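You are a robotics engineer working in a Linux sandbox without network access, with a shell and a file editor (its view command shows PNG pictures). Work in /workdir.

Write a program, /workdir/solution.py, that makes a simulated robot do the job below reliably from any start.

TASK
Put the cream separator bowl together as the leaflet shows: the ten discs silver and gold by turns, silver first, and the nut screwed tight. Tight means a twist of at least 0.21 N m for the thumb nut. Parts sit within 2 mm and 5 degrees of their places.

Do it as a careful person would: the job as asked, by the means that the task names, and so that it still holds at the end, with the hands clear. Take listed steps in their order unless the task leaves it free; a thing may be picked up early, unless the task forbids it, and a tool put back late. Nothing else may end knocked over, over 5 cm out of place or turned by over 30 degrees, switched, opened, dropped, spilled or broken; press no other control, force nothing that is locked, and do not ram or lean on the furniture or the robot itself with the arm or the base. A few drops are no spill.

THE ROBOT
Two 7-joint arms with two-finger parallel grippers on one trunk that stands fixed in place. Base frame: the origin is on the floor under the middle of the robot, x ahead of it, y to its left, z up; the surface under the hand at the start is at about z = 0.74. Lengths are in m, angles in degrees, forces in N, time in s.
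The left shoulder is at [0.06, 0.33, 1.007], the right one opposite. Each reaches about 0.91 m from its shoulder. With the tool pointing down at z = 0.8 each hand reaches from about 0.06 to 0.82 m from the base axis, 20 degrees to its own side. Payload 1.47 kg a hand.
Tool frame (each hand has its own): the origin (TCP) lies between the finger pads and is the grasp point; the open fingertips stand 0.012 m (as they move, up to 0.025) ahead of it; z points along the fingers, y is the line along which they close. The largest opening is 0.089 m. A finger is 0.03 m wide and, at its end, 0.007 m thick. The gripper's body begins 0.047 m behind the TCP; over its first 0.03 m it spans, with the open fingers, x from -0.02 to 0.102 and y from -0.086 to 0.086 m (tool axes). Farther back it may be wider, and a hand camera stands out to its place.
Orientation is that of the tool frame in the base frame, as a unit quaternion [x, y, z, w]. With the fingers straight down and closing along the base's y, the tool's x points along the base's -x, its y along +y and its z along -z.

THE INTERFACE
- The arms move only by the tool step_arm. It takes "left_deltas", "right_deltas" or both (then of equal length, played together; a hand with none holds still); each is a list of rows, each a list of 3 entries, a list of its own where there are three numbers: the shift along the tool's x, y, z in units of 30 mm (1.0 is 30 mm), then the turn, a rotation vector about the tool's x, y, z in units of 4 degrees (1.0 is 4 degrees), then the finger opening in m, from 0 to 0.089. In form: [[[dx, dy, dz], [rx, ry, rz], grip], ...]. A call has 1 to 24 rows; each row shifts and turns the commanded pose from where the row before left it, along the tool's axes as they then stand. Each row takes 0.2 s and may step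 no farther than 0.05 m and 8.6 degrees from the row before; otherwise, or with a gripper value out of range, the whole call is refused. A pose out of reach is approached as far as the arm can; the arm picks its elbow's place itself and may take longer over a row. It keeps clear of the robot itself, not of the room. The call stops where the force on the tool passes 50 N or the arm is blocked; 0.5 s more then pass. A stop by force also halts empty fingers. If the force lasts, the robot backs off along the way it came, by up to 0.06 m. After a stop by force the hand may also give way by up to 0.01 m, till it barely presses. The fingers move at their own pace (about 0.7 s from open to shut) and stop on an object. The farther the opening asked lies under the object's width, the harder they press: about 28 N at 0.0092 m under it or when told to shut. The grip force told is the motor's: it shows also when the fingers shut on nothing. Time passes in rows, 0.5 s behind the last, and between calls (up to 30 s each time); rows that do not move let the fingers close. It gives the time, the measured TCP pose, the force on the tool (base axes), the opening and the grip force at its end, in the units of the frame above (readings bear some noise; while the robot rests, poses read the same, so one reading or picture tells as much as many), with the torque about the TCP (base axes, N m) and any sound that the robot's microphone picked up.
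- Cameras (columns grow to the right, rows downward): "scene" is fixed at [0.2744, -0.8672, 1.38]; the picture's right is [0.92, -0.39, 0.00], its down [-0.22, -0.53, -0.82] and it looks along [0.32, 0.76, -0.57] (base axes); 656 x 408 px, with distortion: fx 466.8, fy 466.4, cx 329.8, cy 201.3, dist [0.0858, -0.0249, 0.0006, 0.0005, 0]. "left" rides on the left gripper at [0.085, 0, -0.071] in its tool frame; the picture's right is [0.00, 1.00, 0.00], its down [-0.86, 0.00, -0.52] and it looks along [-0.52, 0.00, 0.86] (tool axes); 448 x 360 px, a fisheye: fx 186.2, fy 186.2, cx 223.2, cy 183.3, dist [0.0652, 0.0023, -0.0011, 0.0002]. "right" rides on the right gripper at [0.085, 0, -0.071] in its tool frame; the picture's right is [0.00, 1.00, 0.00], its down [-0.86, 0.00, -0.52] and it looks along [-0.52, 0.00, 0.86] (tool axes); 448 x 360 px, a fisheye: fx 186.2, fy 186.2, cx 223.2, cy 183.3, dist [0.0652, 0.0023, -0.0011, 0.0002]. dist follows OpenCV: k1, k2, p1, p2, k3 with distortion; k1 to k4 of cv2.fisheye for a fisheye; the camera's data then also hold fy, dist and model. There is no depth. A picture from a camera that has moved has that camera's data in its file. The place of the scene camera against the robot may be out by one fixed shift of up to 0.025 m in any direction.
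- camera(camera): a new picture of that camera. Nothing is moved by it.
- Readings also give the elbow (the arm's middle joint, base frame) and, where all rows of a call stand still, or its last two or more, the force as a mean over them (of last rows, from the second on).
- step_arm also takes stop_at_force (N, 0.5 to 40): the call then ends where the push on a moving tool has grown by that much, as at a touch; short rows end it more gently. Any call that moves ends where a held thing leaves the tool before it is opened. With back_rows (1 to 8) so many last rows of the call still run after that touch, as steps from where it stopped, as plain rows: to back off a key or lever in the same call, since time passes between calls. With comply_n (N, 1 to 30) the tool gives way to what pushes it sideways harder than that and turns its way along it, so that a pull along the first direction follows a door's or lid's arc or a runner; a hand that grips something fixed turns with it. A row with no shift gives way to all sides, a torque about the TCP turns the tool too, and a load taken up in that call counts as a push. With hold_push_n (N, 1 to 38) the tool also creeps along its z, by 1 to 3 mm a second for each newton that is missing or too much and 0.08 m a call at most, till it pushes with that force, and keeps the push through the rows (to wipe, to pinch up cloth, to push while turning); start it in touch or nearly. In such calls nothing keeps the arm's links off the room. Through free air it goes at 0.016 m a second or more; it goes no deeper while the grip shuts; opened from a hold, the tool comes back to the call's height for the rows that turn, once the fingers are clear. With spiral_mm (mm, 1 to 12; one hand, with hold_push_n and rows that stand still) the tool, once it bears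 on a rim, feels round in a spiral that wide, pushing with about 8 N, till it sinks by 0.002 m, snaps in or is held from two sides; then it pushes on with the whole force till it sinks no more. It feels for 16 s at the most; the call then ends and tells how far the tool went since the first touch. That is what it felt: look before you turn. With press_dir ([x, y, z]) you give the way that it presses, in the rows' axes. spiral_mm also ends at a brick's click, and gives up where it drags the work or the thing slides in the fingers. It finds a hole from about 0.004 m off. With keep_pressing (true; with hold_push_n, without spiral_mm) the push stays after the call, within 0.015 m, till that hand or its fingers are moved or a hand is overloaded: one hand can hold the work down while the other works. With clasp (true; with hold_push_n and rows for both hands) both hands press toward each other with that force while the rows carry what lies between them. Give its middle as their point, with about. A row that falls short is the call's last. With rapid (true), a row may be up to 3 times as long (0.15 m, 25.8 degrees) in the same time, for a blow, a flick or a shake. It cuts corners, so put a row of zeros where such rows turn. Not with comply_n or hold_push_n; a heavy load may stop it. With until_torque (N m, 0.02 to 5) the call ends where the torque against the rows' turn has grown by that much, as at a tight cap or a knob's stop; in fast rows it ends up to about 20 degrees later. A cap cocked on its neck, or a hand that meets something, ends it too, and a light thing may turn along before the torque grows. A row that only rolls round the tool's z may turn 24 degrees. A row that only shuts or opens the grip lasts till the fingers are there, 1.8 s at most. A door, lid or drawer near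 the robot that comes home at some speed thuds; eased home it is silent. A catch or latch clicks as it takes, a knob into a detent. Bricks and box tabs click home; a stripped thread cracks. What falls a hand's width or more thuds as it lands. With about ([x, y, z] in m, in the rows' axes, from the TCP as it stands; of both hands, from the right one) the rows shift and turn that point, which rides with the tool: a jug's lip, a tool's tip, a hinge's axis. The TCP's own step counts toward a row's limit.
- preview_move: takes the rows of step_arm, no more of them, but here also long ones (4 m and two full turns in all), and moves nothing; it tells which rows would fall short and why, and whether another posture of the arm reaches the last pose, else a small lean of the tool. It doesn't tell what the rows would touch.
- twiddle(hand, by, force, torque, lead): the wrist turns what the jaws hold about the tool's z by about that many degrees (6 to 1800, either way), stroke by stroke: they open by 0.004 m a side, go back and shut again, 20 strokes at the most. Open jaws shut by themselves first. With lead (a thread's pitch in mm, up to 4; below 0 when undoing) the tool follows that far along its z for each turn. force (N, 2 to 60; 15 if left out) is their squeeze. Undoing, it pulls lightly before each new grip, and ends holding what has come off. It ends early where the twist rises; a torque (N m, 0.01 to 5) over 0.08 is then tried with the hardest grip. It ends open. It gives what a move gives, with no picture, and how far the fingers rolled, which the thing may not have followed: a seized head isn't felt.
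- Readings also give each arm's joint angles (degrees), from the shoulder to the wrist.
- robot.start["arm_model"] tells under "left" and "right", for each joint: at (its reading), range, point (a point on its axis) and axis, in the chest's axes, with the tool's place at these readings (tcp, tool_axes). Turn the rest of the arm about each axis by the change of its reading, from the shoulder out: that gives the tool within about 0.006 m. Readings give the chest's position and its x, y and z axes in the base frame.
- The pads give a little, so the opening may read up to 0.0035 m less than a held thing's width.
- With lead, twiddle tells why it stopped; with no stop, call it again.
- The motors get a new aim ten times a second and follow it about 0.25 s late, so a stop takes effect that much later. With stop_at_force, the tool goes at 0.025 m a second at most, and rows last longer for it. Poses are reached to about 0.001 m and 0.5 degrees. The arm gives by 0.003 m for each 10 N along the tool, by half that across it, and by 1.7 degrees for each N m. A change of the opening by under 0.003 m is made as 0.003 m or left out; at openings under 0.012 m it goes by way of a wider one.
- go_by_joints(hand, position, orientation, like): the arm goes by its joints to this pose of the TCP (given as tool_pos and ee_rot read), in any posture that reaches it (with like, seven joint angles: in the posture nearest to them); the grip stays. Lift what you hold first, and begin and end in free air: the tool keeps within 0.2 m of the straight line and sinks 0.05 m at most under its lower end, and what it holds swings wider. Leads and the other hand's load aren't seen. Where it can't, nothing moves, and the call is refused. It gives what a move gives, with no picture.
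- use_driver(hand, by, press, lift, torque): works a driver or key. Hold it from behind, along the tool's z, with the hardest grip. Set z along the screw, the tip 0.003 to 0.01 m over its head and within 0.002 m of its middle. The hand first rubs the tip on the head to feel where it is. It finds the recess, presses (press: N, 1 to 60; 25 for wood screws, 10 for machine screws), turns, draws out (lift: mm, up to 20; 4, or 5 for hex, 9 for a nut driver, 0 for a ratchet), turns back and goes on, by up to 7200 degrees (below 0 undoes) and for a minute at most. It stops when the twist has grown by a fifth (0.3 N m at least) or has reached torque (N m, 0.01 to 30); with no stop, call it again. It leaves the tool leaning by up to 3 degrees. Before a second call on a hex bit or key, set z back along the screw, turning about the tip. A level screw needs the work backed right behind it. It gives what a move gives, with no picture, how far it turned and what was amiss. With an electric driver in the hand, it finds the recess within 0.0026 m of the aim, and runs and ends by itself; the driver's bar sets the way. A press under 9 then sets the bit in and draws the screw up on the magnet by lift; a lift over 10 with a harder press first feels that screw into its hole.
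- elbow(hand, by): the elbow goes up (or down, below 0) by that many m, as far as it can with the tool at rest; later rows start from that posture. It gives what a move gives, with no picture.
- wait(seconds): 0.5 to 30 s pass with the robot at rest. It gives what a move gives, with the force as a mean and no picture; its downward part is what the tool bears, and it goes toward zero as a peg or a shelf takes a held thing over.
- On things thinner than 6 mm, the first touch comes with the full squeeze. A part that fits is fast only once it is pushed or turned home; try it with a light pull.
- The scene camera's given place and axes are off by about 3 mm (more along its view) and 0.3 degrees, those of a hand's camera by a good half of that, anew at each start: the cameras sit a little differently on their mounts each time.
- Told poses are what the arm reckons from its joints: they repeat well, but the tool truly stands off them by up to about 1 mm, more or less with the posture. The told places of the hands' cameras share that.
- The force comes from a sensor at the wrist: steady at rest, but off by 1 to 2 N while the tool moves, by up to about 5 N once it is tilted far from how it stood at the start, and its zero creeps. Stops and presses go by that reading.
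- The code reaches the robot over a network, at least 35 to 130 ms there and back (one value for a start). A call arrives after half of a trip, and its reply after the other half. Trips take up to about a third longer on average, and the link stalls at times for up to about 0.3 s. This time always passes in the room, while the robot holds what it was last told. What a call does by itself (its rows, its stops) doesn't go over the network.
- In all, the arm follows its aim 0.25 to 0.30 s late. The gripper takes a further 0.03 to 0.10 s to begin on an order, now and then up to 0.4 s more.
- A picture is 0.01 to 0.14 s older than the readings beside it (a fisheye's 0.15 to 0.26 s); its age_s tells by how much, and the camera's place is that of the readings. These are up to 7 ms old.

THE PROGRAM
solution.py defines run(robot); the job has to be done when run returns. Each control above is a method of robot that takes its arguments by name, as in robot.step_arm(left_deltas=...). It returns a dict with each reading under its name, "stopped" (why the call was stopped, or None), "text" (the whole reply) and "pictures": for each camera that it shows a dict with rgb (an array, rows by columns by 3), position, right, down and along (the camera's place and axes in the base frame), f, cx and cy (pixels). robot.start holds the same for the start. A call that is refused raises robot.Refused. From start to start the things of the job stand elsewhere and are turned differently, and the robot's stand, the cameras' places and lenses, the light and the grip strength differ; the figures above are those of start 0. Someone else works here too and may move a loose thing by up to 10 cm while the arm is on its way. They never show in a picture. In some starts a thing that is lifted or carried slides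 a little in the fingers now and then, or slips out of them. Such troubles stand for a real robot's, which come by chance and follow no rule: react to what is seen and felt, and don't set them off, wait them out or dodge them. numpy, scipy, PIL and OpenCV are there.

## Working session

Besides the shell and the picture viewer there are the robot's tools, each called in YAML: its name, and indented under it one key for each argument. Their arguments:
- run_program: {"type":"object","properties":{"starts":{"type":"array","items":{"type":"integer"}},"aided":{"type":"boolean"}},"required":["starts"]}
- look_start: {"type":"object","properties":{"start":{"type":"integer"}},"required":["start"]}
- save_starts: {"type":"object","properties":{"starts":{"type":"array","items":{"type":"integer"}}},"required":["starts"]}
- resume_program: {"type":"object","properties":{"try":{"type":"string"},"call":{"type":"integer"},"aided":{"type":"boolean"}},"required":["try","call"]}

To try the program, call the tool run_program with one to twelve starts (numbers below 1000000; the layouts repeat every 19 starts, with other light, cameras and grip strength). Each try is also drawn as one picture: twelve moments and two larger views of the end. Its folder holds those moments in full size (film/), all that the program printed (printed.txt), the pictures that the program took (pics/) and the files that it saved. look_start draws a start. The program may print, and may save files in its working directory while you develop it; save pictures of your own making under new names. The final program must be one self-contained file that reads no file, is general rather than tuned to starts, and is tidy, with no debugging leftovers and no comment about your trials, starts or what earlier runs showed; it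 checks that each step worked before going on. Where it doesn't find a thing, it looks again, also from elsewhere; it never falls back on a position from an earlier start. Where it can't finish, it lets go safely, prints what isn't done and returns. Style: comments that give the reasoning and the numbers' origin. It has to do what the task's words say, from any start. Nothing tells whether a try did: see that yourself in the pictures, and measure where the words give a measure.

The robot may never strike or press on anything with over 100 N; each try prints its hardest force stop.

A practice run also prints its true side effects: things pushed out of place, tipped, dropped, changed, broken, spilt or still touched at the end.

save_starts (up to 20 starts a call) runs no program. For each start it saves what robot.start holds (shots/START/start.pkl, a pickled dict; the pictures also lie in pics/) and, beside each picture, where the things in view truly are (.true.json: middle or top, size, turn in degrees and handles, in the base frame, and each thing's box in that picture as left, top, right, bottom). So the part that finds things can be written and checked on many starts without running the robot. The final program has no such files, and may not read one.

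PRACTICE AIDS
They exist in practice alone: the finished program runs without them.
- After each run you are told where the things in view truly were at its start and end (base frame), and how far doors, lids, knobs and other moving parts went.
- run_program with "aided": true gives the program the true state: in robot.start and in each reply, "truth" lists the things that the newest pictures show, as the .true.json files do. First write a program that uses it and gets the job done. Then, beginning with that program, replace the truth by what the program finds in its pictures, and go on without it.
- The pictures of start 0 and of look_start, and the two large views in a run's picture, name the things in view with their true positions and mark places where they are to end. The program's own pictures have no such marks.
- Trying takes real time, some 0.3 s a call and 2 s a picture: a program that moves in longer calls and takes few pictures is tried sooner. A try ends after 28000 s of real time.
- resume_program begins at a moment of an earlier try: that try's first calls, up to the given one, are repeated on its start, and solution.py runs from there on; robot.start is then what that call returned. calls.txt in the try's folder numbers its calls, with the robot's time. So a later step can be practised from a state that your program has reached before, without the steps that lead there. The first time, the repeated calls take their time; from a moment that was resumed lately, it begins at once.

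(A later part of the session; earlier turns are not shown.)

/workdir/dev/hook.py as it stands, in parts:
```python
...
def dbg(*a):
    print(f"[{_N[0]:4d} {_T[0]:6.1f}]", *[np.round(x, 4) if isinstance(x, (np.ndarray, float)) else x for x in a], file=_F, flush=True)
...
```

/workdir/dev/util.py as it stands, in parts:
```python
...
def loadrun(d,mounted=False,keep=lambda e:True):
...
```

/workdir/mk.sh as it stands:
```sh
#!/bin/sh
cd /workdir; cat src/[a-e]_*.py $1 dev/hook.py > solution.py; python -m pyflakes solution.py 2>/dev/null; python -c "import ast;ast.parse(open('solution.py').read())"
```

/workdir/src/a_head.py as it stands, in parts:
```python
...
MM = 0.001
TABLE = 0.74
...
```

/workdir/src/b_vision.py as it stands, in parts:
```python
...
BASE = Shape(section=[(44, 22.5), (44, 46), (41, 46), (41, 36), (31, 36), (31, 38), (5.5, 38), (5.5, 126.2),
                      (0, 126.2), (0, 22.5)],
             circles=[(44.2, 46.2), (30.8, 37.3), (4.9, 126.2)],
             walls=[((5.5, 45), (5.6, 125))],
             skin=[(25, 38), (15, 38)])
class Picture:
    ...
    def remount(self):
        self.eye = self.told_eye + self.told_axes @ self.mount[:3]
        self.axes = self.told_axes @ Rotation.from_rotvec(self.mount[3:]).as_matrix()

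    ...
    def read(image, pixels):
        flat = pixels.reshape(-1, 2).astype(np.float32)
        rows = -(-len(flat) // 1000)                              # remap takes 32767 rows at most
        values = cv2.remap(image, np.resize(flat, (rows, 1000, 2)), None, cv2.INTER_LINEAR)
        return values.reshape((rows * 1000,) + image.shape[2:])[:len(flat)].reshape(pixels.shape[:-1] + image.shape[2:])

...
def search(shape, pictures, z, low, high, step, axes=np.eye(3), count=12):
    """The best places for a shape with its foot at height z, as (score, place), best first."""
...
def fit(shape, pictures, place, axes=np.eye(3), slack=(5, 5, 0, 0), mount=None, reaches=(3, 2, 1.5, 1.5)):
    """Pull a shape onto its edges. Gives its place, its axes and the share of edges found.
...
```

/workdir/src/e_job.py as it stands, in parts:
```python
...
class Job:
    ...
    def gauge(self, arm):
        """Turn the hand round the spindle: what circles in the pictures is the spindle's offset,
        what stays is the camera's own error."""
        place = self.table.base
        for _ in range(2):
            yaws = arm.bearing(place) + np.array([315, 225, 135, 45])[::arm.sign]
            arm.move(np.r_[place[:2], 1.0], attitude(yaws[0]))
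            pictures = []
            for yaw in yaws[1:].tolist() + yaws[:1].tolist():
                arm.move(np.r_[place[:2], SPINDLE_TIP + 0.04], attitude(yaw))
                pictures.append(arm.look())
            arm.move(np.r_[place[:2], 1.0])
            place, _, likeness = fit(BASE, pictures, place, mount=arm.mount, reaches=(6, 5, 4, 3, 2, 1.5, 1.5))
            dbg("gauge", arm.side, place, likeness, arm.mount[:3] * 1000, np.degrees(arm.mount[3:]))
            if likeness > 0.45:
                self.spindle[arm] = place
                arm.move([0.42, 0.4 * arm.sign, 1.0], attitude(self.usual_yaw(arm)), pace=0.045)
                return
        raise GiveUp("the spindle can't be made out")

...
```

```bash
cd /workdir && cat > dev/t4.py <<'E'
exec(open('dev/util.py').read())
def gauge(Q,place,reaches):
    m=np.zeros(6)
    for p in Q: p.set_mount(m)
    seen=[search(BASE,[p],TABLE,place-0.01,place+0.01,0.00095)[0][1] for p in Q]
    place=np.mean(seen,axis=0)
    m[:3]=np.mean([(place-s)@p.told_axes for s,p in zip(seen,Q)],axis=0)
    m0=m.copy()
    for p in Q: p.remount()
    pl,_,l=fit(BASE,Q,place,mount=m,reaches=reaches)
    return pl,l,m,m0
for d in sys.argv[1:]:
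  P=loadrun(d,keep=lambda e:abs(e['tool'][0][2]-0.9055)<0.0015 and e['stage']=='')
  for h in('left','right'):
    Q=[p for p in P if p.hand==h][:4]
    place=np.r_[Q[0].tool[0][:2],TABLE]
    for reaches in [(1.5,1.5,1.5,1.5,1.5),(2,1.5,1.5,1.5,1.5)]:
        pl,l,m,m0=gauge(Q,place,reaches); print(d[-2:],h[0],pl[:2].round(4),round(l,3),(m0[:3]*1000).round(1),(m[:3]*1000).round(1),np.degrees(m[3:]).round(2),end=' | ')
    print()
E
python dev/t4.py runs/015* runs/016_start38
```

```text
30 l [0.6108 0.0516] 0.727 [1.3 0.6 0.3] [ 1.1  1.4 -3.7] [-0.05  0.06  0.02] | 30 l [0.6108 0.0516] 0.727 [1.3 0.6 0.3] [ 1.1  1.4 -3.7] [-0.06  0.06  0.02] | 
30 r [0.6108 0.0509] 0.697 [0.6 0.3 0.2] [0.  0.6 2.5] [0.19 0.06 0.04] | 30 r [0.6108 0.0509] 0.697 [0.6 0.3 0.2] [0.1 0.6 2.5] [0.19 0.06 0.04] | 
31 l [ 0.5585 -0.0986] 0.728 [-1.3  1.3  0.8] [-1.   1.4  1.9] [ 0.04 -0.01  0.  ] | 31 l [ 0.5585 -0.0986] 0.728 [-1.3  1.3  0.8] [-1.   1.4  1.9] [ 0.04 -0.01  0.  ] | 
31 r [ 0.5593 -0.0993] 0.721 [0.5 0.5 0.3] [ 0.1  0.5 -0.9] [-0.04  0.1   0.06] | 31 r [ 0.5593 -0.0993] 0.721 [0.5 0.5 0.3] [ 0.2  0.5 -0.9] [-0.04  0.09  0.05] | 
32 l [ 0.5095 -0.1479] 0.751 [-2.1  1.3  0.8] [-2.1  0.9  2.4] [-0.08  0.04  0.05] | 32 l [ 0.5095 -0.1479] 0.751 [-2.1  1.3  0.8] [-2.1  0.9  2.4] [-0.08  0.04  0.04] | 
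32 r [ 0.5101 -0.1487] 0.712 [ 2.  -0.1 -0. ] [ 1.8 -0.1 -1.9] [-0.07  0.1   0.05] | 32 r [ 0.5101 -0.1487] 0.712 [ 2.  -0.1 -0. ] [ 1.8 -0.1 -1.9] [-0.07  0.1   0.04] | 
33 l [ 0.5081 -0.0497] 0.709 [0.9 0.5 0.3] [0.8 0.8 0.2] [0.04 0.1  0.06] | 33 l [ 0.5081 -0.0497] 0.709 [0.9 0.5 0.3] [0.8 0.8 0.2] [0.04 0.1  0.06] | 
33 r [ 0.5093 -0.049 ] 0.722 [1.6 0.5 0.3] [ 1.   0.3 -1. ] [-0.08  0.13  0.06] | 33 r [ 0.5093 -0.049 ] 0.722 [1.6 0.5 0.3] [ 1.   0.3 -1. ] [-0.08  0.13  0.07] | 
34 l [ 0.5608 -0.0506] 0.704 [-0.6 -0.7 -0.4] [-0.4 -0.2 -1.1] [ 0.08 -0.04 -0.02] | 34 l [ 0.5608 -0.0506] 0.704 [-0.6 -0.7 -0.4] [-0.4 -0.2 -1.1] [ 0.08 -0.04 -0.02] | 
34 r [ 0.5605 -0.0504] 0.697 [ 2.4 -0.2 -0.1] [ 2.3  0.  -0.4] [0.06 0.07 0.02] | 34 r [ 0.5605 -0.0504] 0.697 [ 2.4 -0.2 -0.1] [ 2.2  0.  -0.4] [0.06 0.08 0.03] | 
36 l [0.5592 0.0012] 0.75 [ 1.3 -0.4 -0.2] [ 1.1 -0.2 -1.8] [-0.06  0.08  0.04] | 36 l [0.5592 0.0012] 0.75 [ 1.3 -0.4 -0.2] [ 1.1 -0.2 -1.8] [-0.06  0.08  0.04] | 
36 r [0.5597 0.001 ] 0.695 [ 0.6 -0.5 -0.3] [ 0.7 -0.6  2. ] [0.08 0.05 0.02] | 36 r [0.5597 0.001 ] 0.695 [ 0.6 -0.5 -0.3] [ 0.7 -0.6  2. ] [0.09 0.06 0.03] | 
37 l [ 5.611e-01 -2.000e-04] 0.717 [0.5 0.1 0.1] [ 0.4  0.9 -3.7] [0.03 0.07 0.03] | 37 l [ 5.611e-01 -2.000e-04] 0.718 [0.5 0.1 0.1] [ 0.4  0.9 -3.6] [0.02 0.06 0.03] | 
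37 r [ 5.605e-01 -5.000e-04] 0.731 [-0.2  1.3  0.8] [-0.5  1.2 -0.2] [-0.04  0.09  0.06] | 37 r [ 5.605e-01 -5.000e-04] 0.731 [-0.2  1.3  0.8] [-0.5  1.2 -0.3] [-0.03  0.09  0.06] | 
38 l [ 0.5088 -0.0988] 0.67 [ 0.7 -0.2 -0.1] [ 0.5 -0.   1.2] [0.14 0.15 0.08] | 38 l [ 0.5088 -0.0988] 0.67 [ 0.7 -0.2 -0.1] [ 0.5 -0.   1.2] [0.14 0.15 0.08] | 
38 r [ 0.5081 -0.1001] 0.706 [0.5 0.1 0. ] [ 0.3  0.6 -1.6] [0.1  0.08 0.04] | 38 r [ 0.5081 -0.1001] 0.706 [0.5 0.1 0. ] [ 0.3  0.7 -1.6] [0.1  0.07 0.04] | 
```

```bash
cd /workdir && python - <<'E'
s=open('src/e_job.py').read()
old=s[s.index("            place, _, likeness = fit(BASE, pictures, place, mount=arm.mount"):s.index('            dbg("gauge"')]
new='''            # The rim's two edges are under 3 px apart, so the fine fit has to start within 1 px.
            seen = [search(BASE, [picture], TABLE, place - 0.012, place + 0.012, 0.95 * MM)[0][1] for picture in pictures]
            place = np.mean(seen, axis=0)
            arm.mount[:3] += np.mean([(place - at) @ picture.axes for at, picture in zip(seen, pictures)], axis=0)
            place, _, likeness = fit(BASE, pictures, place, mount=arm.mount, reaches=(2, 1.5, 1.5, 1.5, 1.5))
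'''
s=s.replace(old,new)
open('src/e_job.py','w').write(s)
E
./mk.sh
```

```text
(no output)
```

run_program:
  starts: [38]
  aided: true

```text
start 38: the program ran to its end; ended at 448 s after 294 calls; force stops 0; side effects: none; picture: runs/017_start38/film.png
truly, at the start (base frame, m): rubber ring middle [0.648, -0.135, 0.757], turned -98.0 degrees; disc carrier middle [0.801, 0.147, 0.769], turned 79.0 degrees; silver disc middle [0.522, 0.203, 0.771], turned -77.0 degrees; gold disc middle [0.477, -0.272, 0.771], turned -109.0 degrees; silver disc middle [0.541, 0.12, 0.771], turned -77.0 degrees; gold disc middle [0.448, -0.353, 0.771], turned -109.0 degrees; silver disc middle [0.56, 0.036, 0.771], turned -77.0 degrees; gold disc middle [0.42, -0.434, 0.771], turned -109.0 degrees; silver disc middle [0.604, 0.222, 0.771], turned -77.0 degrees; gold disc middle [0.556, -0.299, 0.771], turned -109.0 degrees; silver disc middle [0.623, 0.138, 0.771], turned -77.0 degrees; gold disc middle [0.528, -0.38, 0.771], turned -109.0 degrees; necked disc middle [0.642, 0.054, 0.777], turned -77.0 degrees; bowl hood middle [0.737, -0.457, 0.775], turned 84.0 degrees; thumb nut middle [0.644, -0.323, 0.747], turned 18.0 degrees; peg board middle [0.582, 0.129, 0.763], turned -77.0 degrees
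truly, at the end (base frame, m): rubber ring middle [0.511, -0.1, 0.777], turned -74.0 degrees; disc carrier middle [0.509, -0.1, 0.807], turned 58.0 degrees; silver disc middle [0.522, 0.203, 0.771], turned -77.0 degrees; gold disc middle [0.509, -0.1, 0.792], turned -12.0 degrees; silver disc middle [0.509, -0.1, 0.795], turned -47.0 degrees; gold disc middle [0.448, -0.353, 0.771], turned -109.0 degrees; silver disc middle [0.509, -0.1, 0.789], turned -43.0 degrees; gold disc middle [0.42, -0.434, 0.771], turned -109.0 degrees; silver disc middle [0.604, 0.222, 0.771], turned -77.0 degrees; gold disc middle [0.509, -0.1, 0.798], turned -106.0 degrees; silver disc middle [0.623, 0.138, 0.771], turned -77.0 degrees; gold disc middle [0.528, -0.38, 0.771], turned -109.0 degrees; necked disc middle [0.642, 0.054, 0.777], turned -77.0 degrees; bowl hood middle [0.737, -0.457, 0.775], turned 84.0 degrees; thumb nut middle [0.644, -0.323, 0.747], turned 18.0 degrees; ring rest middle [0.648, -0.135, 0.748], turned -98.0 degrees
solution.py:853: RuntimeWarning: invalid value encountered in arccos
  dbg("pick", kind.name, arm.side, "yaw", round(arm.yaw(at, axes)), "lean", round(np.degrees(np.arccos(-axes[2, 2]))), "cost", round(cost, 2))
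CRASH ", kind.name, arm.side, "yaw", round(arm.yaw(at, axes)), "lean", round(np.degrees(np.arccos(-axes[2, 2]))), "cost", round(cost, 2))
                                                                              ~~~~~^^^^^^^^^^^^^^^^^^^^^^^^^^^^^^^^^^^^
ValueError: cannot convert float NaN to integer
```

```bash
cd /workdir && grep -v stock runs/017_start38/log.txt | cut -c1-200 | head -90
```

```text
[  36   45.5] landmarks 0.5339 [ 0.508 -0.098  0.74 ] [ 0.715  -0.1222 -0.8034] 0.9986
[  52   85.5] gauge left [ 0.5088 -0.0988  0.74  ] 0.6687 [0.6017 0.0398 1.1963] [0.1634 0.1285 0.0689]
[  69  122.7] gauge right [ 0.5081 -0.1002  0.74  ] 0.7017 [ 0.3689  0.5571 -1.5237] [0.1145 0.0655 0.0334]
[  70  125.7]   board [  0.5783   0.1289 102.125 ] 0.6818
[  70  125.7]   board [ 0.4856 -0.3656 70.4318] 0.7262
[  74  159.2]   spot rubber ring [ 0.6462 -0.1348  0.7556] moved [0.3 0.4 1.2] 0.9016 red [-0.28  0.74 -0.04] TRUE d=[ 1.8 -0.2  0.4] tilt=0
[  74  159.2]   rest [ 0.6462 -0.1313 81.9375] 0.8492 [3.4489 0.4885]
[  74  159.2]   ring plan 0.0586 right -1 40 0.0207 262
[  79  171.3]   spot rubber ring [ 0.6464 -0.1349  0.7563] moved [ 0.2 -0.1  0.6] 0.9189 red [-0.65  0.73 -0.02] TRUE d=[ 1.6 -0.1 -0.3] tilt=0
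[  92  183.6]   grip 0.006 [ 0.  -0.1  0.1]
[  95  186.1]   held [ 3.3 -2.7 -2.8] tilt [ 4.7 -0.7  4.4] 0.5067 0.006 TRUE d=[ 3.1 -5.8 -4.4] tilt=1
[  99  191.8]   held [ 1.5 -3.6 -4.9] tilt [ 4.2 -3.   4. ] 0.5454 0.006 TRUE d=[ 6.1 -1.1 -5.7] tilt=1
[ 102  196.9]   held [ 1.8 -2.8 -2.3] tilt [ 5.2 -2.1  5. ] 0.5862 0.006 TRUE d=[ 6.3 -2.7 -4. ] tilt=1
[ 103  199.3]    < right stopped in row 9 (right hand): the force on the tool changed by as much as was asked; the commanded pose now lies on the row's line, as far along as the tool got [] [ 0.4781 -
[ 103  199.3]   down 0.0002 [0.1 0.  0.6]
[ 107  202.2]   seated rubber ring [ 1.1 -0.2 -2.2] [3.1 0.5] 0.7436 [-0.24  0.6  -0.08] TRUE d=[2.9 0.2 0. ] tilt=0
[ 108  204.4] pick disc carrier left yaw 150 lean 32 cost 1.71
[ 111  216.3]    unwind [-143.9   20.6  140.1  133.8  -14.6   63.4   99.3]
[ 118  230.9]   spot disc carrier [0.7996 0.1476 0.7395] moved [ 0.9 -1.1  0.2] 0.638 grey [-0.07 -0.1  -0.07] TRUE d=[ 1.4 -0.6  0.5] tilt=0
[ 123  236.2]   spot disc carrier [0.7997 0.148  0.7396] moved [0.1 0.4 0.2] 0.7348 grey [-0.12 -0.09 -0.05] TRUE d=[ 1.3 -1.   0.4] tilt=0
[ 125  238.5]   grip 0.0204 [1.  0.1 0.5]
[ 128  241.1]   held [ 0.4  0.2 -0.2] tilt [0.  0.2 0. ] 0.7294 0.0204 TRUE d=[ 1.6 -0.7  0.2] tilt=0
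[ 133  250.1]   held [ 1.3  0.7 -0.8] tilt [-0.8 -0.7 -0.5] 0.6793 0.0204 TRUE d=[ 0.9 -0.8 -1.1] tilt=0
[ 141  262.2]    < left stopped in row 8 (left hand): the force on the tool changed by as much as was asked; the commanded pose now lies on the row's line, as far along as the tool got [] [ 0.503  -0.
[ 141  262.2]   down True foot-release -0.1 [2.  0.2 0.9] 0.0204
[ 144  264.1]   seated disc carrier [ 0.  -0.9  3.1] [-0.8 -0.1] 0.5115 [ 0.66 -0.13 -0.13] TRUE d=[ 1.2 -1.2  0. ] tilt=0
[ 145  266.1] pick silver disc left yaw 240 lean 0 cost 1.49
[ 151  277.3]   spot silver disc [0.5579 0.0357 0.7608] moved [ 0.  -0.1  0.9] 0.7297 grey [ 0.46 -0.08 -0.12] TRUE d=[2.1 0.3 2.2] tilt=0
[ 160  285.9]   spot silver disc [0.5577 0.0351 0.7619] moved [-0.2 -0.7  1.1] 0.7594 grey [ 0.38 -0.12 -0.15] TRUE d=[2.3 0.9 1.1] tilt=0
[ 166  291.3]   grip 0.0596 [ 0.4 -0.4 -0.1]
[ 169  294.0]   held [ 0.6 -0.6 -0.6] tilt [-0.1  1.   0. ] 0.8285 0.0596 TRUE d=[1.5 0.2 0.2] tilt=1
[ 173  299.1]   held [ 1.  -0.8 -0.7] tilt [-0.1  1.1  0. ] 0.7719 0.0596 TRUE d=[ 1.1 -0.1  0.1] tilt=1
[ 176  304.6]   down True foot-release 0.3 [ 2.5 -1.6  0.9] 0.0596
[ 179  306.5]   seated silver disc [-0.5 -0.2 -0.2] [0.4 0.2] 0.5998 [ 0.21 -0.11 -0.15] TRUE d=[ 0.2 -0.2  0. ] tilt=0
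[ 180  308.7] pick gold disc right yaw 120 lean 0 cost 1.07
[ 186  318.8]   spot gold disc [ 0.4749 -0.2716  0.7633] moved [ 1.3  0.  -0.1] 0.8001 gold [-0.24  0.16  0.8 ] TRUE d=[ 2.1 -0.4 -0.3] tilt=0
[ 192  324.8]   spot gold disc [ 0.4751 -0.2721  0.7634] moved [ 0.1 -0.4  0.1] 0.7891 gold [-0.22  0.13  0.74] TRUE d=[ 1.9  0.1 -0.4] tilt=0
[ 198  330.5]   grip 0.0596 [ 0.  -0.4  0.9]
[ 201  333.1]   held [-0.4  0.3 -0.1] tilt [-0.1 -2.3  0. ] 0.8108 0.0596 TRUE d=[ 1.8  0.4 -1.8] tilt=2
[ 206  341.9]   held [ 1.1 -0.5 -0.9] tilt [-0.7 -2.1  0. ] 0.8813 0.0596 TRUE d=[ 0.5 -0.5 -2.2] tilt=2
[ 213  350.8]   down True foot-release -0.1 [-0.1 -0.2  0.2] 0.0596
[ 216  352.7]   seated gold disc [-0.5  0.3  0.3] [0.2 0.2] 0.6987 [0.02 0.13 0.61] TRUE d=[0.9 1.2 0. ] tilt=0
[ 217  354.9] pick silver disc left yaw 240 lean 0 cost 1.46
[ 224  368.4]   spot silver disc [0.5389 0.1194 0.761 ] moved [-0.  -0.8  0.9] 0.731 grey [ 0.57 -0.08 -0.09] TRUE d=[2.1 0.6 2. ] tilt=0
[ 231  375.2]   spot silver disc [0.5393 0.1188 0.762 ] moved [ 0.3 -0.6  1. ] 0.7186 grey [ 0.42 -0.11 -0.14] TRUE d=[1.7 1.2 1. ] tilt=0
[ 237  380.9]   grip 0.0596 [ 0.4  0.3 -0.2]
[ 240  383.6]   held [ 0.6 -0.8 -0.8] tilt [-0.3  0.3  0. ] 0.7651 0.0596 TRUE d=[ 1.2 -0.6  0.1] tilt=0
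[ 244  389.3]   held [ 1.  -0.6 -0.3] tilt [0.1 0.6 0. ] 0.7843 0.0596 TRUE d=[ 0.5 -0.   0.6] tilt=0
[ 251  398.3]   down True foot-release 1.0 [ 2.8 -1.7  0.9] 0.0596
[ 254  400.2]   seated silver disc [-0.6  0.   0.1] [ 0.3 -0.2] 0.6649 [ 0.08 -0.12 -0.14] TRUE d=[ 1.2 -1.2  0. ] tilt=0
[ 255  402.4] pick gold disc right yaw 90 lean 0 cost 0.99
[ 261  412.2]   spot gold disc [ 0.5542 -0.299   0.7627] moved [1.3 0.1 0.4] 0.8246 gold [0.22 0.15 0.79] TRUE d=[1.8 0.  0.3] tilt=0
[ 270  420.7]   spot gold disc [ 0.5545 -0.2991  0.7629] moved [ 0.3 -0.   0.3] 0.7934 gold [-0.04  0.11  0.75] TRUE d=[1.5 0.1 0.1] tilt=0
[ 276  426.2]   grip 0.0596 [-0.2 -0.1  0.3]
[ 279  428.9]   held [ 0.8  0.5 -0.5] tilt [-0.5  0.   0. ] 0.7862 0.0596 TRUE d=[ 1.8  0.3 -0.9] tilt=1
[ 283  434.6]   held [ 0.9  0.4 -0.3] tilt [-0.6  0.   0. ] 0.7658 0.0596 TRUE d=[ 1.2  0.4 -0.5] tilt=0
[ 290  443.6]   down True foot-release 0.1 [0.1 0.1 0.4] 0.0596
[ 293  445.4]   seated gold disc [-0.1  0.   0.1] [ 0.4 -0.2] 0.6297 [-0.25  0.11  0.73] TRUE d=[0.9 0.2 0. ] tilt=0
[ 294  447.6] Traceback (most recent call last):
  File "solution.py", line 1149, in run
    _run(_Spy(robot))
    ~~~~^^^^^^^^^^^^^
  File "solution.py", line 1100, in run
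    job.work()
    ~~~~~~~~^^
  File "solution.py", line 1091, in work
    self.put_on(self.todo[0])
    ~~~~~~~~~~~^^^^^^^^^^^^^^
  File "solution.py", line 1070, in put_on
    arm = self.pick(thing, shunned)
  File "solution.py", line 853, in pick
    dbg("pick", kind.name, arm.side, "yaw", round(arm.yaw(at, axes)), "lean", round(np.degrees(np.arccos(-axes[2, 2]))), "cost", round(cost, 2))
                                                                              ~~~~~^^^^^^^^^^^^^^^^^^^^^^^^^^^^^^^^^^^^
ValueError: cannot convert float NaN to integer

[ 294  447.6] cpu 43.5713
```

```bash
cd /workdir && sed -i 's/round(np.degrees(np.arccos(-axes\[2, 2\])))/round(np.degrees(np.arccos(min(1, -axes[2, 2]))))/' src/e_job.py && ./mk.sh
```

```text
(no output)
```

run_program:
  starts: [38,39,40,41]
  aided: true

```text
start 38: the program ran to its end; ended at 272 s after 153 calls; force stops 0; side effects: bowl spindle is still touched; picture: runs/018_start38/film.png
truly, at the start (base frame, m): rubber ring middle [0.648, -0.135, 0.757], turned -98.0 degrees; disc carrier middle [0.801, 0.147, 0.769], turned 79.0 degrees; silver disc middle [0.522, 0.203, 0.771], turned -77.0 degrees; gold disc middle [0.477, -0.272, 0.771], turned -109.0 degrees; silver disc middle [0.541, 0.12, 0.771], turned -77.0 degrees; gold disc middle [0.448, -0.353, 0.771], turned -109.0 degrees; silver disc middle [0.56, 0.036, 0.771], turned -77.0 degrees; gold disc middle [0.42, -0.434, 0.771], turned -109.0 degrees; silver disc middle [0.604, 0.222, 0.771], turned -77.0 degrees; gold disc middle [0.556, -0.299, 0.771], turned -109.0 degrees; silver disc middle [0.623, 0.138, 0.771], turned -77.0 degrees; gold disc middle [0.528, -0.38, 0.771], turned -109.0 degrees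; necked disc middle [0.642, 0.054, 0.777], turned -77.0 degrees; bowl hood middle [0.737, -0.457, 0.775], turned 84.0 degrees; thumb nut middle [0.644, -0.323, 0.747], turned 18.0 degrees; peg board middle [0.582, 0.129, 0.763], turned -77.0 degrees
truly, at the end (base frame, m): rubber ring middle [0.51, -0.1, 0.777], turned -70.0 degrees; disc carrier middle [0.51, -0.1, 0.877], turned 59.0 degrees; gold disc middle [0.477, -0.272, 0.771], turned -109.0 degrees; silver disc middle [0.541, 0.12, 0.771], turned -77.0 degrees; gold disc middle [0.448, -0.353, 0.771], turned -109.0 degrees; silver disc middle [0.56, 0.036, 0.771], turned -77.0 degrees; gold disc middle [0.42, -0.434, 0.771], turned -109.0 degrees; silver disc middle [0.604, 0.222, 0.771], turned -77.0 degrees; gold disc middle [0.556, -0.299, 0.771], turned -109.0 degrees; silver disc middle [0.623, 0.138, 0.771], turned -77.0 degrees; gold disc middle [0.528, -0.38, 0.771], turned -109.0 degrees; necked disc middle [0.642, 0.054, 0.777], turned -77.0 degrees; bowl hood middle [0.737, -0.457, 0.775], turned 84.0 degrees; thumb nut middle [0.644, -0.323, 0.747], turned 18.0 degrees; ring rest middle [0.648, -0.135, 0.748], turned -98.0 degrees; peg board middle [0.582, 0.129, 0.763], turned -77.0 degrees
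Not done: stuck. Still to go on: disc carrier, silver disc, gold disc, silver disc, gold disc, silver disc, gold disc, silver disc, gold disc, silver disc, gold disc, necked disc, bowl hood, thumb nut.

start 39: the program ran to its end; ended at 1032 s after 618 calls; force stops 0; side effects: none; picture: runs/018_start39/film.png
truly, at the start (base frame, m): rubber ring middle [0.675, -0.026, 0.757], turned -91.0 degrees; disc carrier middle [0.792, 0.095, 0.769], turned -113.0 degrees; silver disc middle [0.499, 0.26, 0.771], turned -76.0 degrees; gold disc middle [0.507, -0.217, 0.771], turned -124.0 degrees; silver disc middle [0.519, 0.177, 0.771], turned -76.0 degrees; gold disc middle [0.458, -0.288, 0.771], turned -124.0 degrees; silver disc middle [0.54, 0.093, 0.771], turned -76.0 degrees; gold disc middle [0.41, -0.359, 0.771], turned -124.0 degrees; silver disc middle [0.581, 0.28, 0.771], turned -76.0 degrees; gold disc middle [0.576, -0.264, 0.771], turned -124.0 degrees; silver disc middle [0.601, 0.196, 0.771], turned -76.0 degrees; gold disc middle [0.528, -0.335, 0.771], turned -124.0 degrees; necked disc middle [0.621, 0.113, 0.777], turned -76.0 degrees; bowl hood middle [0.733, -0.154, 0.775], turned -113.0 degrees; thumb nut middle [0.791, -0.254, 0.747], turned -163.0 degrees; peg board middle [0.493, -0.312, 0.763], turned -124.0 degrees
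truly, at the end (base frame, m): rubber ring middle [0.56, -0.05, 0.777], turned -134.0 degrees; disc carrier middle [0.56, -0.049, 0.807], turned -103.0 degrees; silver disc middle [0.56, -0.05, 0.807], turned -80.0 degrees; gold disc middle [0.56, -0.049, 0.792], turned -23.0 degrees; silver disc middle [0.56, -0.049, 0.795], turned -73.0 degrees; gold disc middle [0.56, -0.05, 0.804], turned -126.0 degrees; silver disc middle [0.56, -0.049, 0.789], turned -57.0 degrees; gold disc middle [0.56, -0.05, 0.798], turned -144.0 degrees; silver disc middle [0.56, -0.05, 0.801], turned -88.0 degrees; gold disc middle [0.56, -0.05, 0.81], turned -144.0 degrees; necked disc middle [0.56, -0.049, 0.825], turned -76.0 degrees; bowl hood middle [0.56, -0.05, 0.814], turned -119.0 degrees; thumb nut middle [0.56, -0.05, 0.857], turned 143.0 degrees; peg board middle [0.493, -0.312, 0.763], turned -124.0 degrees; peg board middle [0.56, 0.187, 0.763], turned -76.0 degrees

start 40: the program ran to its end; ended at 196 s after 93 calls; force stops 0; side effects: bowl ring is still touched; picture: runs/018_start40/film.png
truly, at the start (base frame, m): rubber ring middle [0.68, -0.005, 0.757], turned -104.0 degrees; disc carrier middle [0.646, 0.126, 0.769], turned 6.0 degrees; silver disc middle [0.428, 0.355, 0.771], turned -90.0 degrees; gold disc middle [0.479, -0.137, 0.771], turned -99.0 degrees; silver disc middle [0.428, 0.269, 0.771], turned -90.0 degrees; gold disc middle [0.466, -0.222, 0.771], turned -99.0 degrees; silver disc middle [0.428, 0.183, 0.771], turned -90.0 degrees; gold disc middle [0.453, -0.307, 0.771], turned -99.0 degrees; silver disc middle [0.512, 0.354, 0.771], turned -90.0 degrees; gold disc middle [0.562, -0.15, 0.771], turned -99.0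 degrees; silver disc middle [0.512, 0.268, 0.771], turned -90.0 degrees; gold disc middle [0.549, -0.235, 0.771], turned -99.0 degrees; necked disc middle [0.512, 0.182, 0.777], turned -90.0 degrees; bowl hood middle [0.715, -0.161, 0.775], turned -82.0 degrees; thumb nut middle [0.747, -0.285, 0.747], turned 51.0 degrees; peg board middle [0.47, 0.269, 0.763], turned -90.0 degrees
truly, at the end (base frame, m): rubber ring middle [0.509, 0.003, 0.884], turned -75.0 degrees; disc carrier middle [0.646, 0.126, 0.769], turned 6.0 degrees; silver disc middle [0.428, 0.355, 0.771], turned -90.0 degrees; gold disc middle [0.479, -0.137, 0.771], turned -99.0 degrees; silver disc middle [0.428, 0.269, 0.771], turned -90.0 degrees; gold disc middle [0.466, -0.222, 0.771], turned -99.0 degrees; silver disc middle [0.428, 0.183, 0.771], turned -90.0 degrees; gold disc middle [0.453, -0.307, 0.771], turned -99.0 degrees; silver disc middle [0.512, 0.354, 0.771], turned -90.0 degrees; gold disc middle [0.562, -0.15, 0.771], turned -99.0 degrees; silver disc middle [0.512, 0.268, 0.771], turned -90.0 degrees; gold disc middle [0.549, -0.235, 0.771], turned -99.0 degrees; necked disc middle [0.512, 0.182, 0.777], turned -90.0 degrees; bowl hood middle [0.715, -0.161, 0.775], turned -82.0 degrees; thumb nut middle [0.747, -0.285, 0.747], turned 51.0 degrees; ring rest middle [0.68, -0.005, 0.748], turned -104.0 degrees
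Not done: stuck. Still to go on: rubber ring, disc carrier, silver disc, gold disc, silver disc, gold disc, silver disc, gold disc, silver disc, gold disc, silver disc, gold disc, necked disc, bowl hood, thumb nut.

start 41: the program ran to its end; ended at 466 s after 242 calls; force stops 0; side effects: none; picture: runs/018_start41/film.png
truly, at the start (base frame, m): rubber ring middle [0.704, -0.086, 0.757], turned -100.0 degrees; disc carrier middle [0.737, 0.27, 0.769], turned 10.0 degrees; silver disc middle [0.503, 0.243, 0.771], turned -73.0 degrees; gold disc middle [0.53, -0.212, 0.771], turned -112.0 degrees; silver disc middle [0.528, 0.16, 0.771], turned -73.0 degrees; gold disc middle [0.497, -0.292, 0.771], turned -112.0 degrees; silver disc middle [0.552, 0.078, 0.771], turned -73.0 degrees; gold disc middle [0.464, -0.371, 0.771], turned -112.0 degrees; silver disc middle [0.584, 0.266, 0.771], turned -73.0 degrees; gold disc middle [0.608, -0.244, 0.771], turned -112.0 degrees; silver disc middle [0.608, 0.184, 0.771], turned -73.0 degrees; gold disc middle [0.575, -0.324, 0.771], turned -112.0 degrees; necked disc middle [0.633, 0.102, 0.777], turned -73.0 degrees; bowl hood middle [0.75, -0.211, 0.775], turned 62.0 degrees; thumb nut middle [0.782, -0.353, 0.747], turned -43.0 degrees; peg board middle [0.536, -0.308, 0.763], turned -112.0 degrees
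truly, at the end (base frame, m): rubber ring middle [0.704, -0.086, 0.757], turned -100.0 degrees; disc carrier middle [0.737, 0.27, 0.769], turned 10.0 degrees; silver disc middle [0.503, 0.243, 0.771], turned -73.0 degrees; gold disc middle [0.53, -0.212, 0.771], turned -112.0 degrees; silver disc middle [0.528, 0.16, 0.771], turned -73.0 degrees; gold disc middle [0.497, -0.292, 0.771], turned -112.0 degrees; silver disc middle [0.552, 0.078, 0.771], turned -73.0 degrees; gold disc middle [0.464, -0.371, 0.771], turned -112.0 degrees; silver disc middle [0.584, 0.266, 0.771], turned -73.0 degrees; gold disc middle [0.608, -0.244, 0.771], turned -112.0 degrees; silver disc middle [0.608, 0.184, 0.771], turned -73.0 degrees; gold disc middle [0.575, -0.324, 0.771], turned -112.0 degrees; necked disc middle [0.633, 0.102, 0.777], turned -73.0 degrees; bowl hood middle [0.75, -0.211, 0.775], turned 62.0 degrees; thumb nut middle [0.782, -0.353, 0.747], turned -43.0 degrees; peg board middle [0.536, -0.308, 0.763], turned -112.0 degrees
Not done: the rubber ring couldn't be put on. Still to go on: rubber ring, disc carrier, silver disc, gold disc, silver disc, gold disc, silver disc, gold disc, silver disc, gold disc, silver disc, gold disc, necked disc, bowl hood, thumb nut.
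```

```bash
cd /workdir; for s in 38 40 41; do echo == $s; grep -v -E "stock|board" runs/018_start$s/log.txt | cut -c1-330 | head -32; done
```

```text
== 38
[  36   45.8] landmarks 0.5266 [ 0.508 -0.098  0.74 ] [ 0.715  -0.1222 -0.8265] 0.9987
[  52   86.9] gauge left [ 0.5088 -0.0988  0.74  ] 0.6743 [0.6744 0.2051 1.2967] [0.1659 0.1121 0.0624]
[  69  123.9] gauge right [ 0.5081 -0.1001  0.74  ] 0.7013 [ 0.4695  0.5087 -1.4419] [0.0886 0.0575 0.0224]
[  74  162.7]   spot rubber ring [ 0.6462 -0.1351  0.7555] moved [0.3 0.1 0.9] 0.9016 red [-0.27  0.73 -0.05] TRUE d=[1.8 0.1 0.5] tilt=0
[  74  162.7]   rest [ 0.6464 -0.1313 81.7718] 0.8424 [3.802  0.3683]
[  74  162.7]   ring plan 0.0624 right -1 40 0.0206 262
[  79  174.8]   spot rubber ring [ 0.6466 -0.135   0.7562] moved [0.3 0.1 0.7] 0.9173 red [-0.64  0.73 -0.03] TRUE d=[ 1.4 -0.  -0.2] tilt=0
[  92  187.0]   grip 0.006 [ 0.  -0.1  0.3]
[  95  189.5]   held [-2.  -1.1 -2.3] tilt [-0.  -3.9  0.2] 0.9062 0.006 TRUE d=[ 1.2 -0.4 -0.3] tilt=2
[  99  195.1]   held [-1.8 -1.4 -2.5] tilt [ 0.3 -4.1  0.5] 0.8924 0.006 TRUE d=[ 1.4  0.1 -2.7] tilt=3
[ 107  204.3]   held [-0.8 -0.6 -3. ] tilt [ 2.  -1.4  1.8] 0.7392 0.006 TRUE d=[ 1.  -0.  -3.9] tilt=3
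[ 108  206.8]    < right stopped in row 9 (right hand): the force on the tool changed by as much as was asked; the commanded pose now lies on the row's line, as far along as the tool got [] [ 0.4761 -0.119   0.8147] [0.2 0.1 0.5] 0.006
[ 108  206.8]   down 0.0001 [0.2 0.1 0.5]
[ 112  209.6]   seated rubber ring [ 0.9 -0.1 -1.8] [ 3.5 -0.7] 0.685 [-0.06  0.57 -0.08] TRUE d=[1.9 0.1 0. ] tilt=0
[ 113  211.8] pick disc carrier left yaw 150 lean 32 cost 1.71
[ 116  224.2]    unwind [-144.3   21.5  140.2  134.9  -14.8   62.5   99.7]
[ 123  238.8]   spot disc carrier [0.7996 0.1479 0.7397] moved [ 1.1 -0.8  0.2] 0.6186 grey [-0.01 -0.1  -0.07] TRUE d=[ 1.4 -0.9  0.3] tilt=0
[ 132  247.3]   spot disc carrier [0.7996 0.1478 0.7398] moved [ 0.  -0.   0.2] 0.7204 grey [-0.23 -0.09 -0.05] TRUE d=[ 1.4 -0.8  0.2] tilt=0
[ 138  253.0]   grip 0.0204 [1.7 0.3 0.9]
[ 141  255.6]   held [ 0.2  0.5 -0.2] tilt [ 0.2 -0.1  0.1] 0.707 0.0204 TRUE d=[ 1.9 -0.8  0.2] tilt=0
[ 146  264.3]   held [-0.   0.6 -0.1] tilt [0.  0.1 0. ] 0.6873 0.0204 TRUE d=[ 1.8 -1.3 -0.2] tilt=0
[ 153  271.8]    < left stopped in row 6 (left hand): the force on the tool changed by as much as was asked; the commanded pose now lies on the row's line, as far along as the tool got [] [ 0.5045 -0.0927  0.9052] [ 2.1 -0.1  0. ] 0.0204
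[ 153  271.8]   down False foot-release 69.5 [ 2.1 -0.1  0. ] 0.0204
[ 153  271.8] cpu 40.9383
== 40
[  36   47.9] landmarks 0.4289 [ 0.508 -0.002  0.74 ] [ 0.796  -0.0278  1.4773] 0.9959
[  52   88.5] gauge left [0.5094 0.0024 0.74  ] 0.7275 [ 3.3417 -0.9967  1.5395] [0.0402 0.1774 0.0673]
[  69  126.6] gauge right [0.51   0.0009 0.74  ] 0.7313 [ 0.1204 -0.7434 -1.1236] [-0.0345  0.1168  0.0723]
[  73  165.1]   spot rubber ring [ 0.6796 -0.0036  0.7546] moved [-0.3 -0.2  0.4] 0.8672 red [-0.4   0.66 -0.01] TRUE d=[ 0.4 -1.4  1.4] tilt=0
[  73  165.1]   rest [ 6.78100e-01 -7.70000e-03  7.61741e+01] 0.9244 [-4.3612  0.5212]
[  73  165.1]   ring plan 0.0902 right -1 40 0.0197 256
[  78  177.8]   spot rubber ring [ 0.6803 -0.0032  0.7555] moved [0.7 0.4 0.9] 0.9129 red [-0.36  0.74 -0.06] TRUE d=[-0.3 -1.8  0.5] tilt=0
[  88  188.1]   grip 0.0062 [0.7 0.  0.1]
[  91  190.7]   held [-1.  -0.9 -2. ] tilt [ 0.7 -2.1  0.7] 0.8967 0.0062 TRUE d=[-0.2 -1.8 -0.8] tilt=1
[  93  195.6] cpu 38.8199
== 41
[  36   46.8] landmarks 0.5102 [ 0.608 -0.05   0.74 ] [ 0.8968 -0.0973 -3.1008] 0.9954
[  52   88.0] gauge left [ 0.6099 -0.0476  0.74  ] 0.7376 [ 0.7711 -0.5262 -0.8984] [-0.0895  0.1804  0.1044]
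[  69  126.0] gauge right [ 0.61   -0.0484  0.74  ] 0.7115 [-1.4449  1.0387 -0.1723] [ 0.0532 -0.0627 -0.0211]
[  73  163.9]   spot rubber ring [ 0.7038 -0.0846  0.755 ] moved [-0.8  0.2  0.2] 0.872 red [-0.38  0.64  0.  ] TRUE d=[ 0.2 -1.4  1. ] tilt=0
[  73  163.9]   rest [ 0.7015 -0.0953 79.1633] 0.969 [-10.9558   0.2092]
[  73  163.9]   ring plan 0.8427 right 1 35 0.0043 259
[ 113  214.4]     T rubber ring [0.704, -0.086, 0.757] 0 [0.756, 0.759]
[ 116  243.7]   spot rubber ring [ 0.7041 -0.0847  0.7552] moved [-0.3  0.2  0.2] 0.8393 red [-0.41  0.61  0.02] TRUE d=[-0.1 -1.3  0.8] tilt=0
[ 116  243.7]   rest [ 0.7038 -0.083  79.1735] 0.9365 [1.6634 0.5247]
[ 116  243.7]   ring plan 0.8258 right 1 35 0.0045 259
[ 156  295.5]     T rubber ring [0.704, -0.086, 0.757] 0 [0.756, 0.759]
[ 159  327.0]   spot rubber ring [ 0.7039 -0.0848  0.7549] moved [-0.6  0.2  0.1] 0.842 red [-0.45  0.61  0.02] TRUE d=[ 0.1 -1.2  1.1] tilt=0
[ 159  327.0]   rest [ 0.7038 -0.0831 79.1152] 0.9326 [1.6376 0.4057]
[ 159  327.0]   ring plan 0.8584 right 1 35 0.0041 259
[ 199  378.7]     T rubber ring [0.704, -0.086, 0.757] 0 [0.756, 0.759]
[ 202  413.0]   spot rubber ring [ 0.704  -0.0848  0.7541] moved [-0.9  0.   0.3] 0.8551 red [-0.42  0.62  0.  ] TRUE d=[ 0.  -1.2  1.9] tilt=0
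[ 202  413.0]   rest [ 0.7024 -0.0892 80.2831] 0.9377 [-4.61    0.8481]
[ 202  413.0]   ring plan 0.8563 right 1 35 0.0045 260
[ 242  465.7]     T rubber ring [0.704, -0.086, 0.757] 0 [0.756, 0.759]
[ 242  465.7] cpu 153.5931
```

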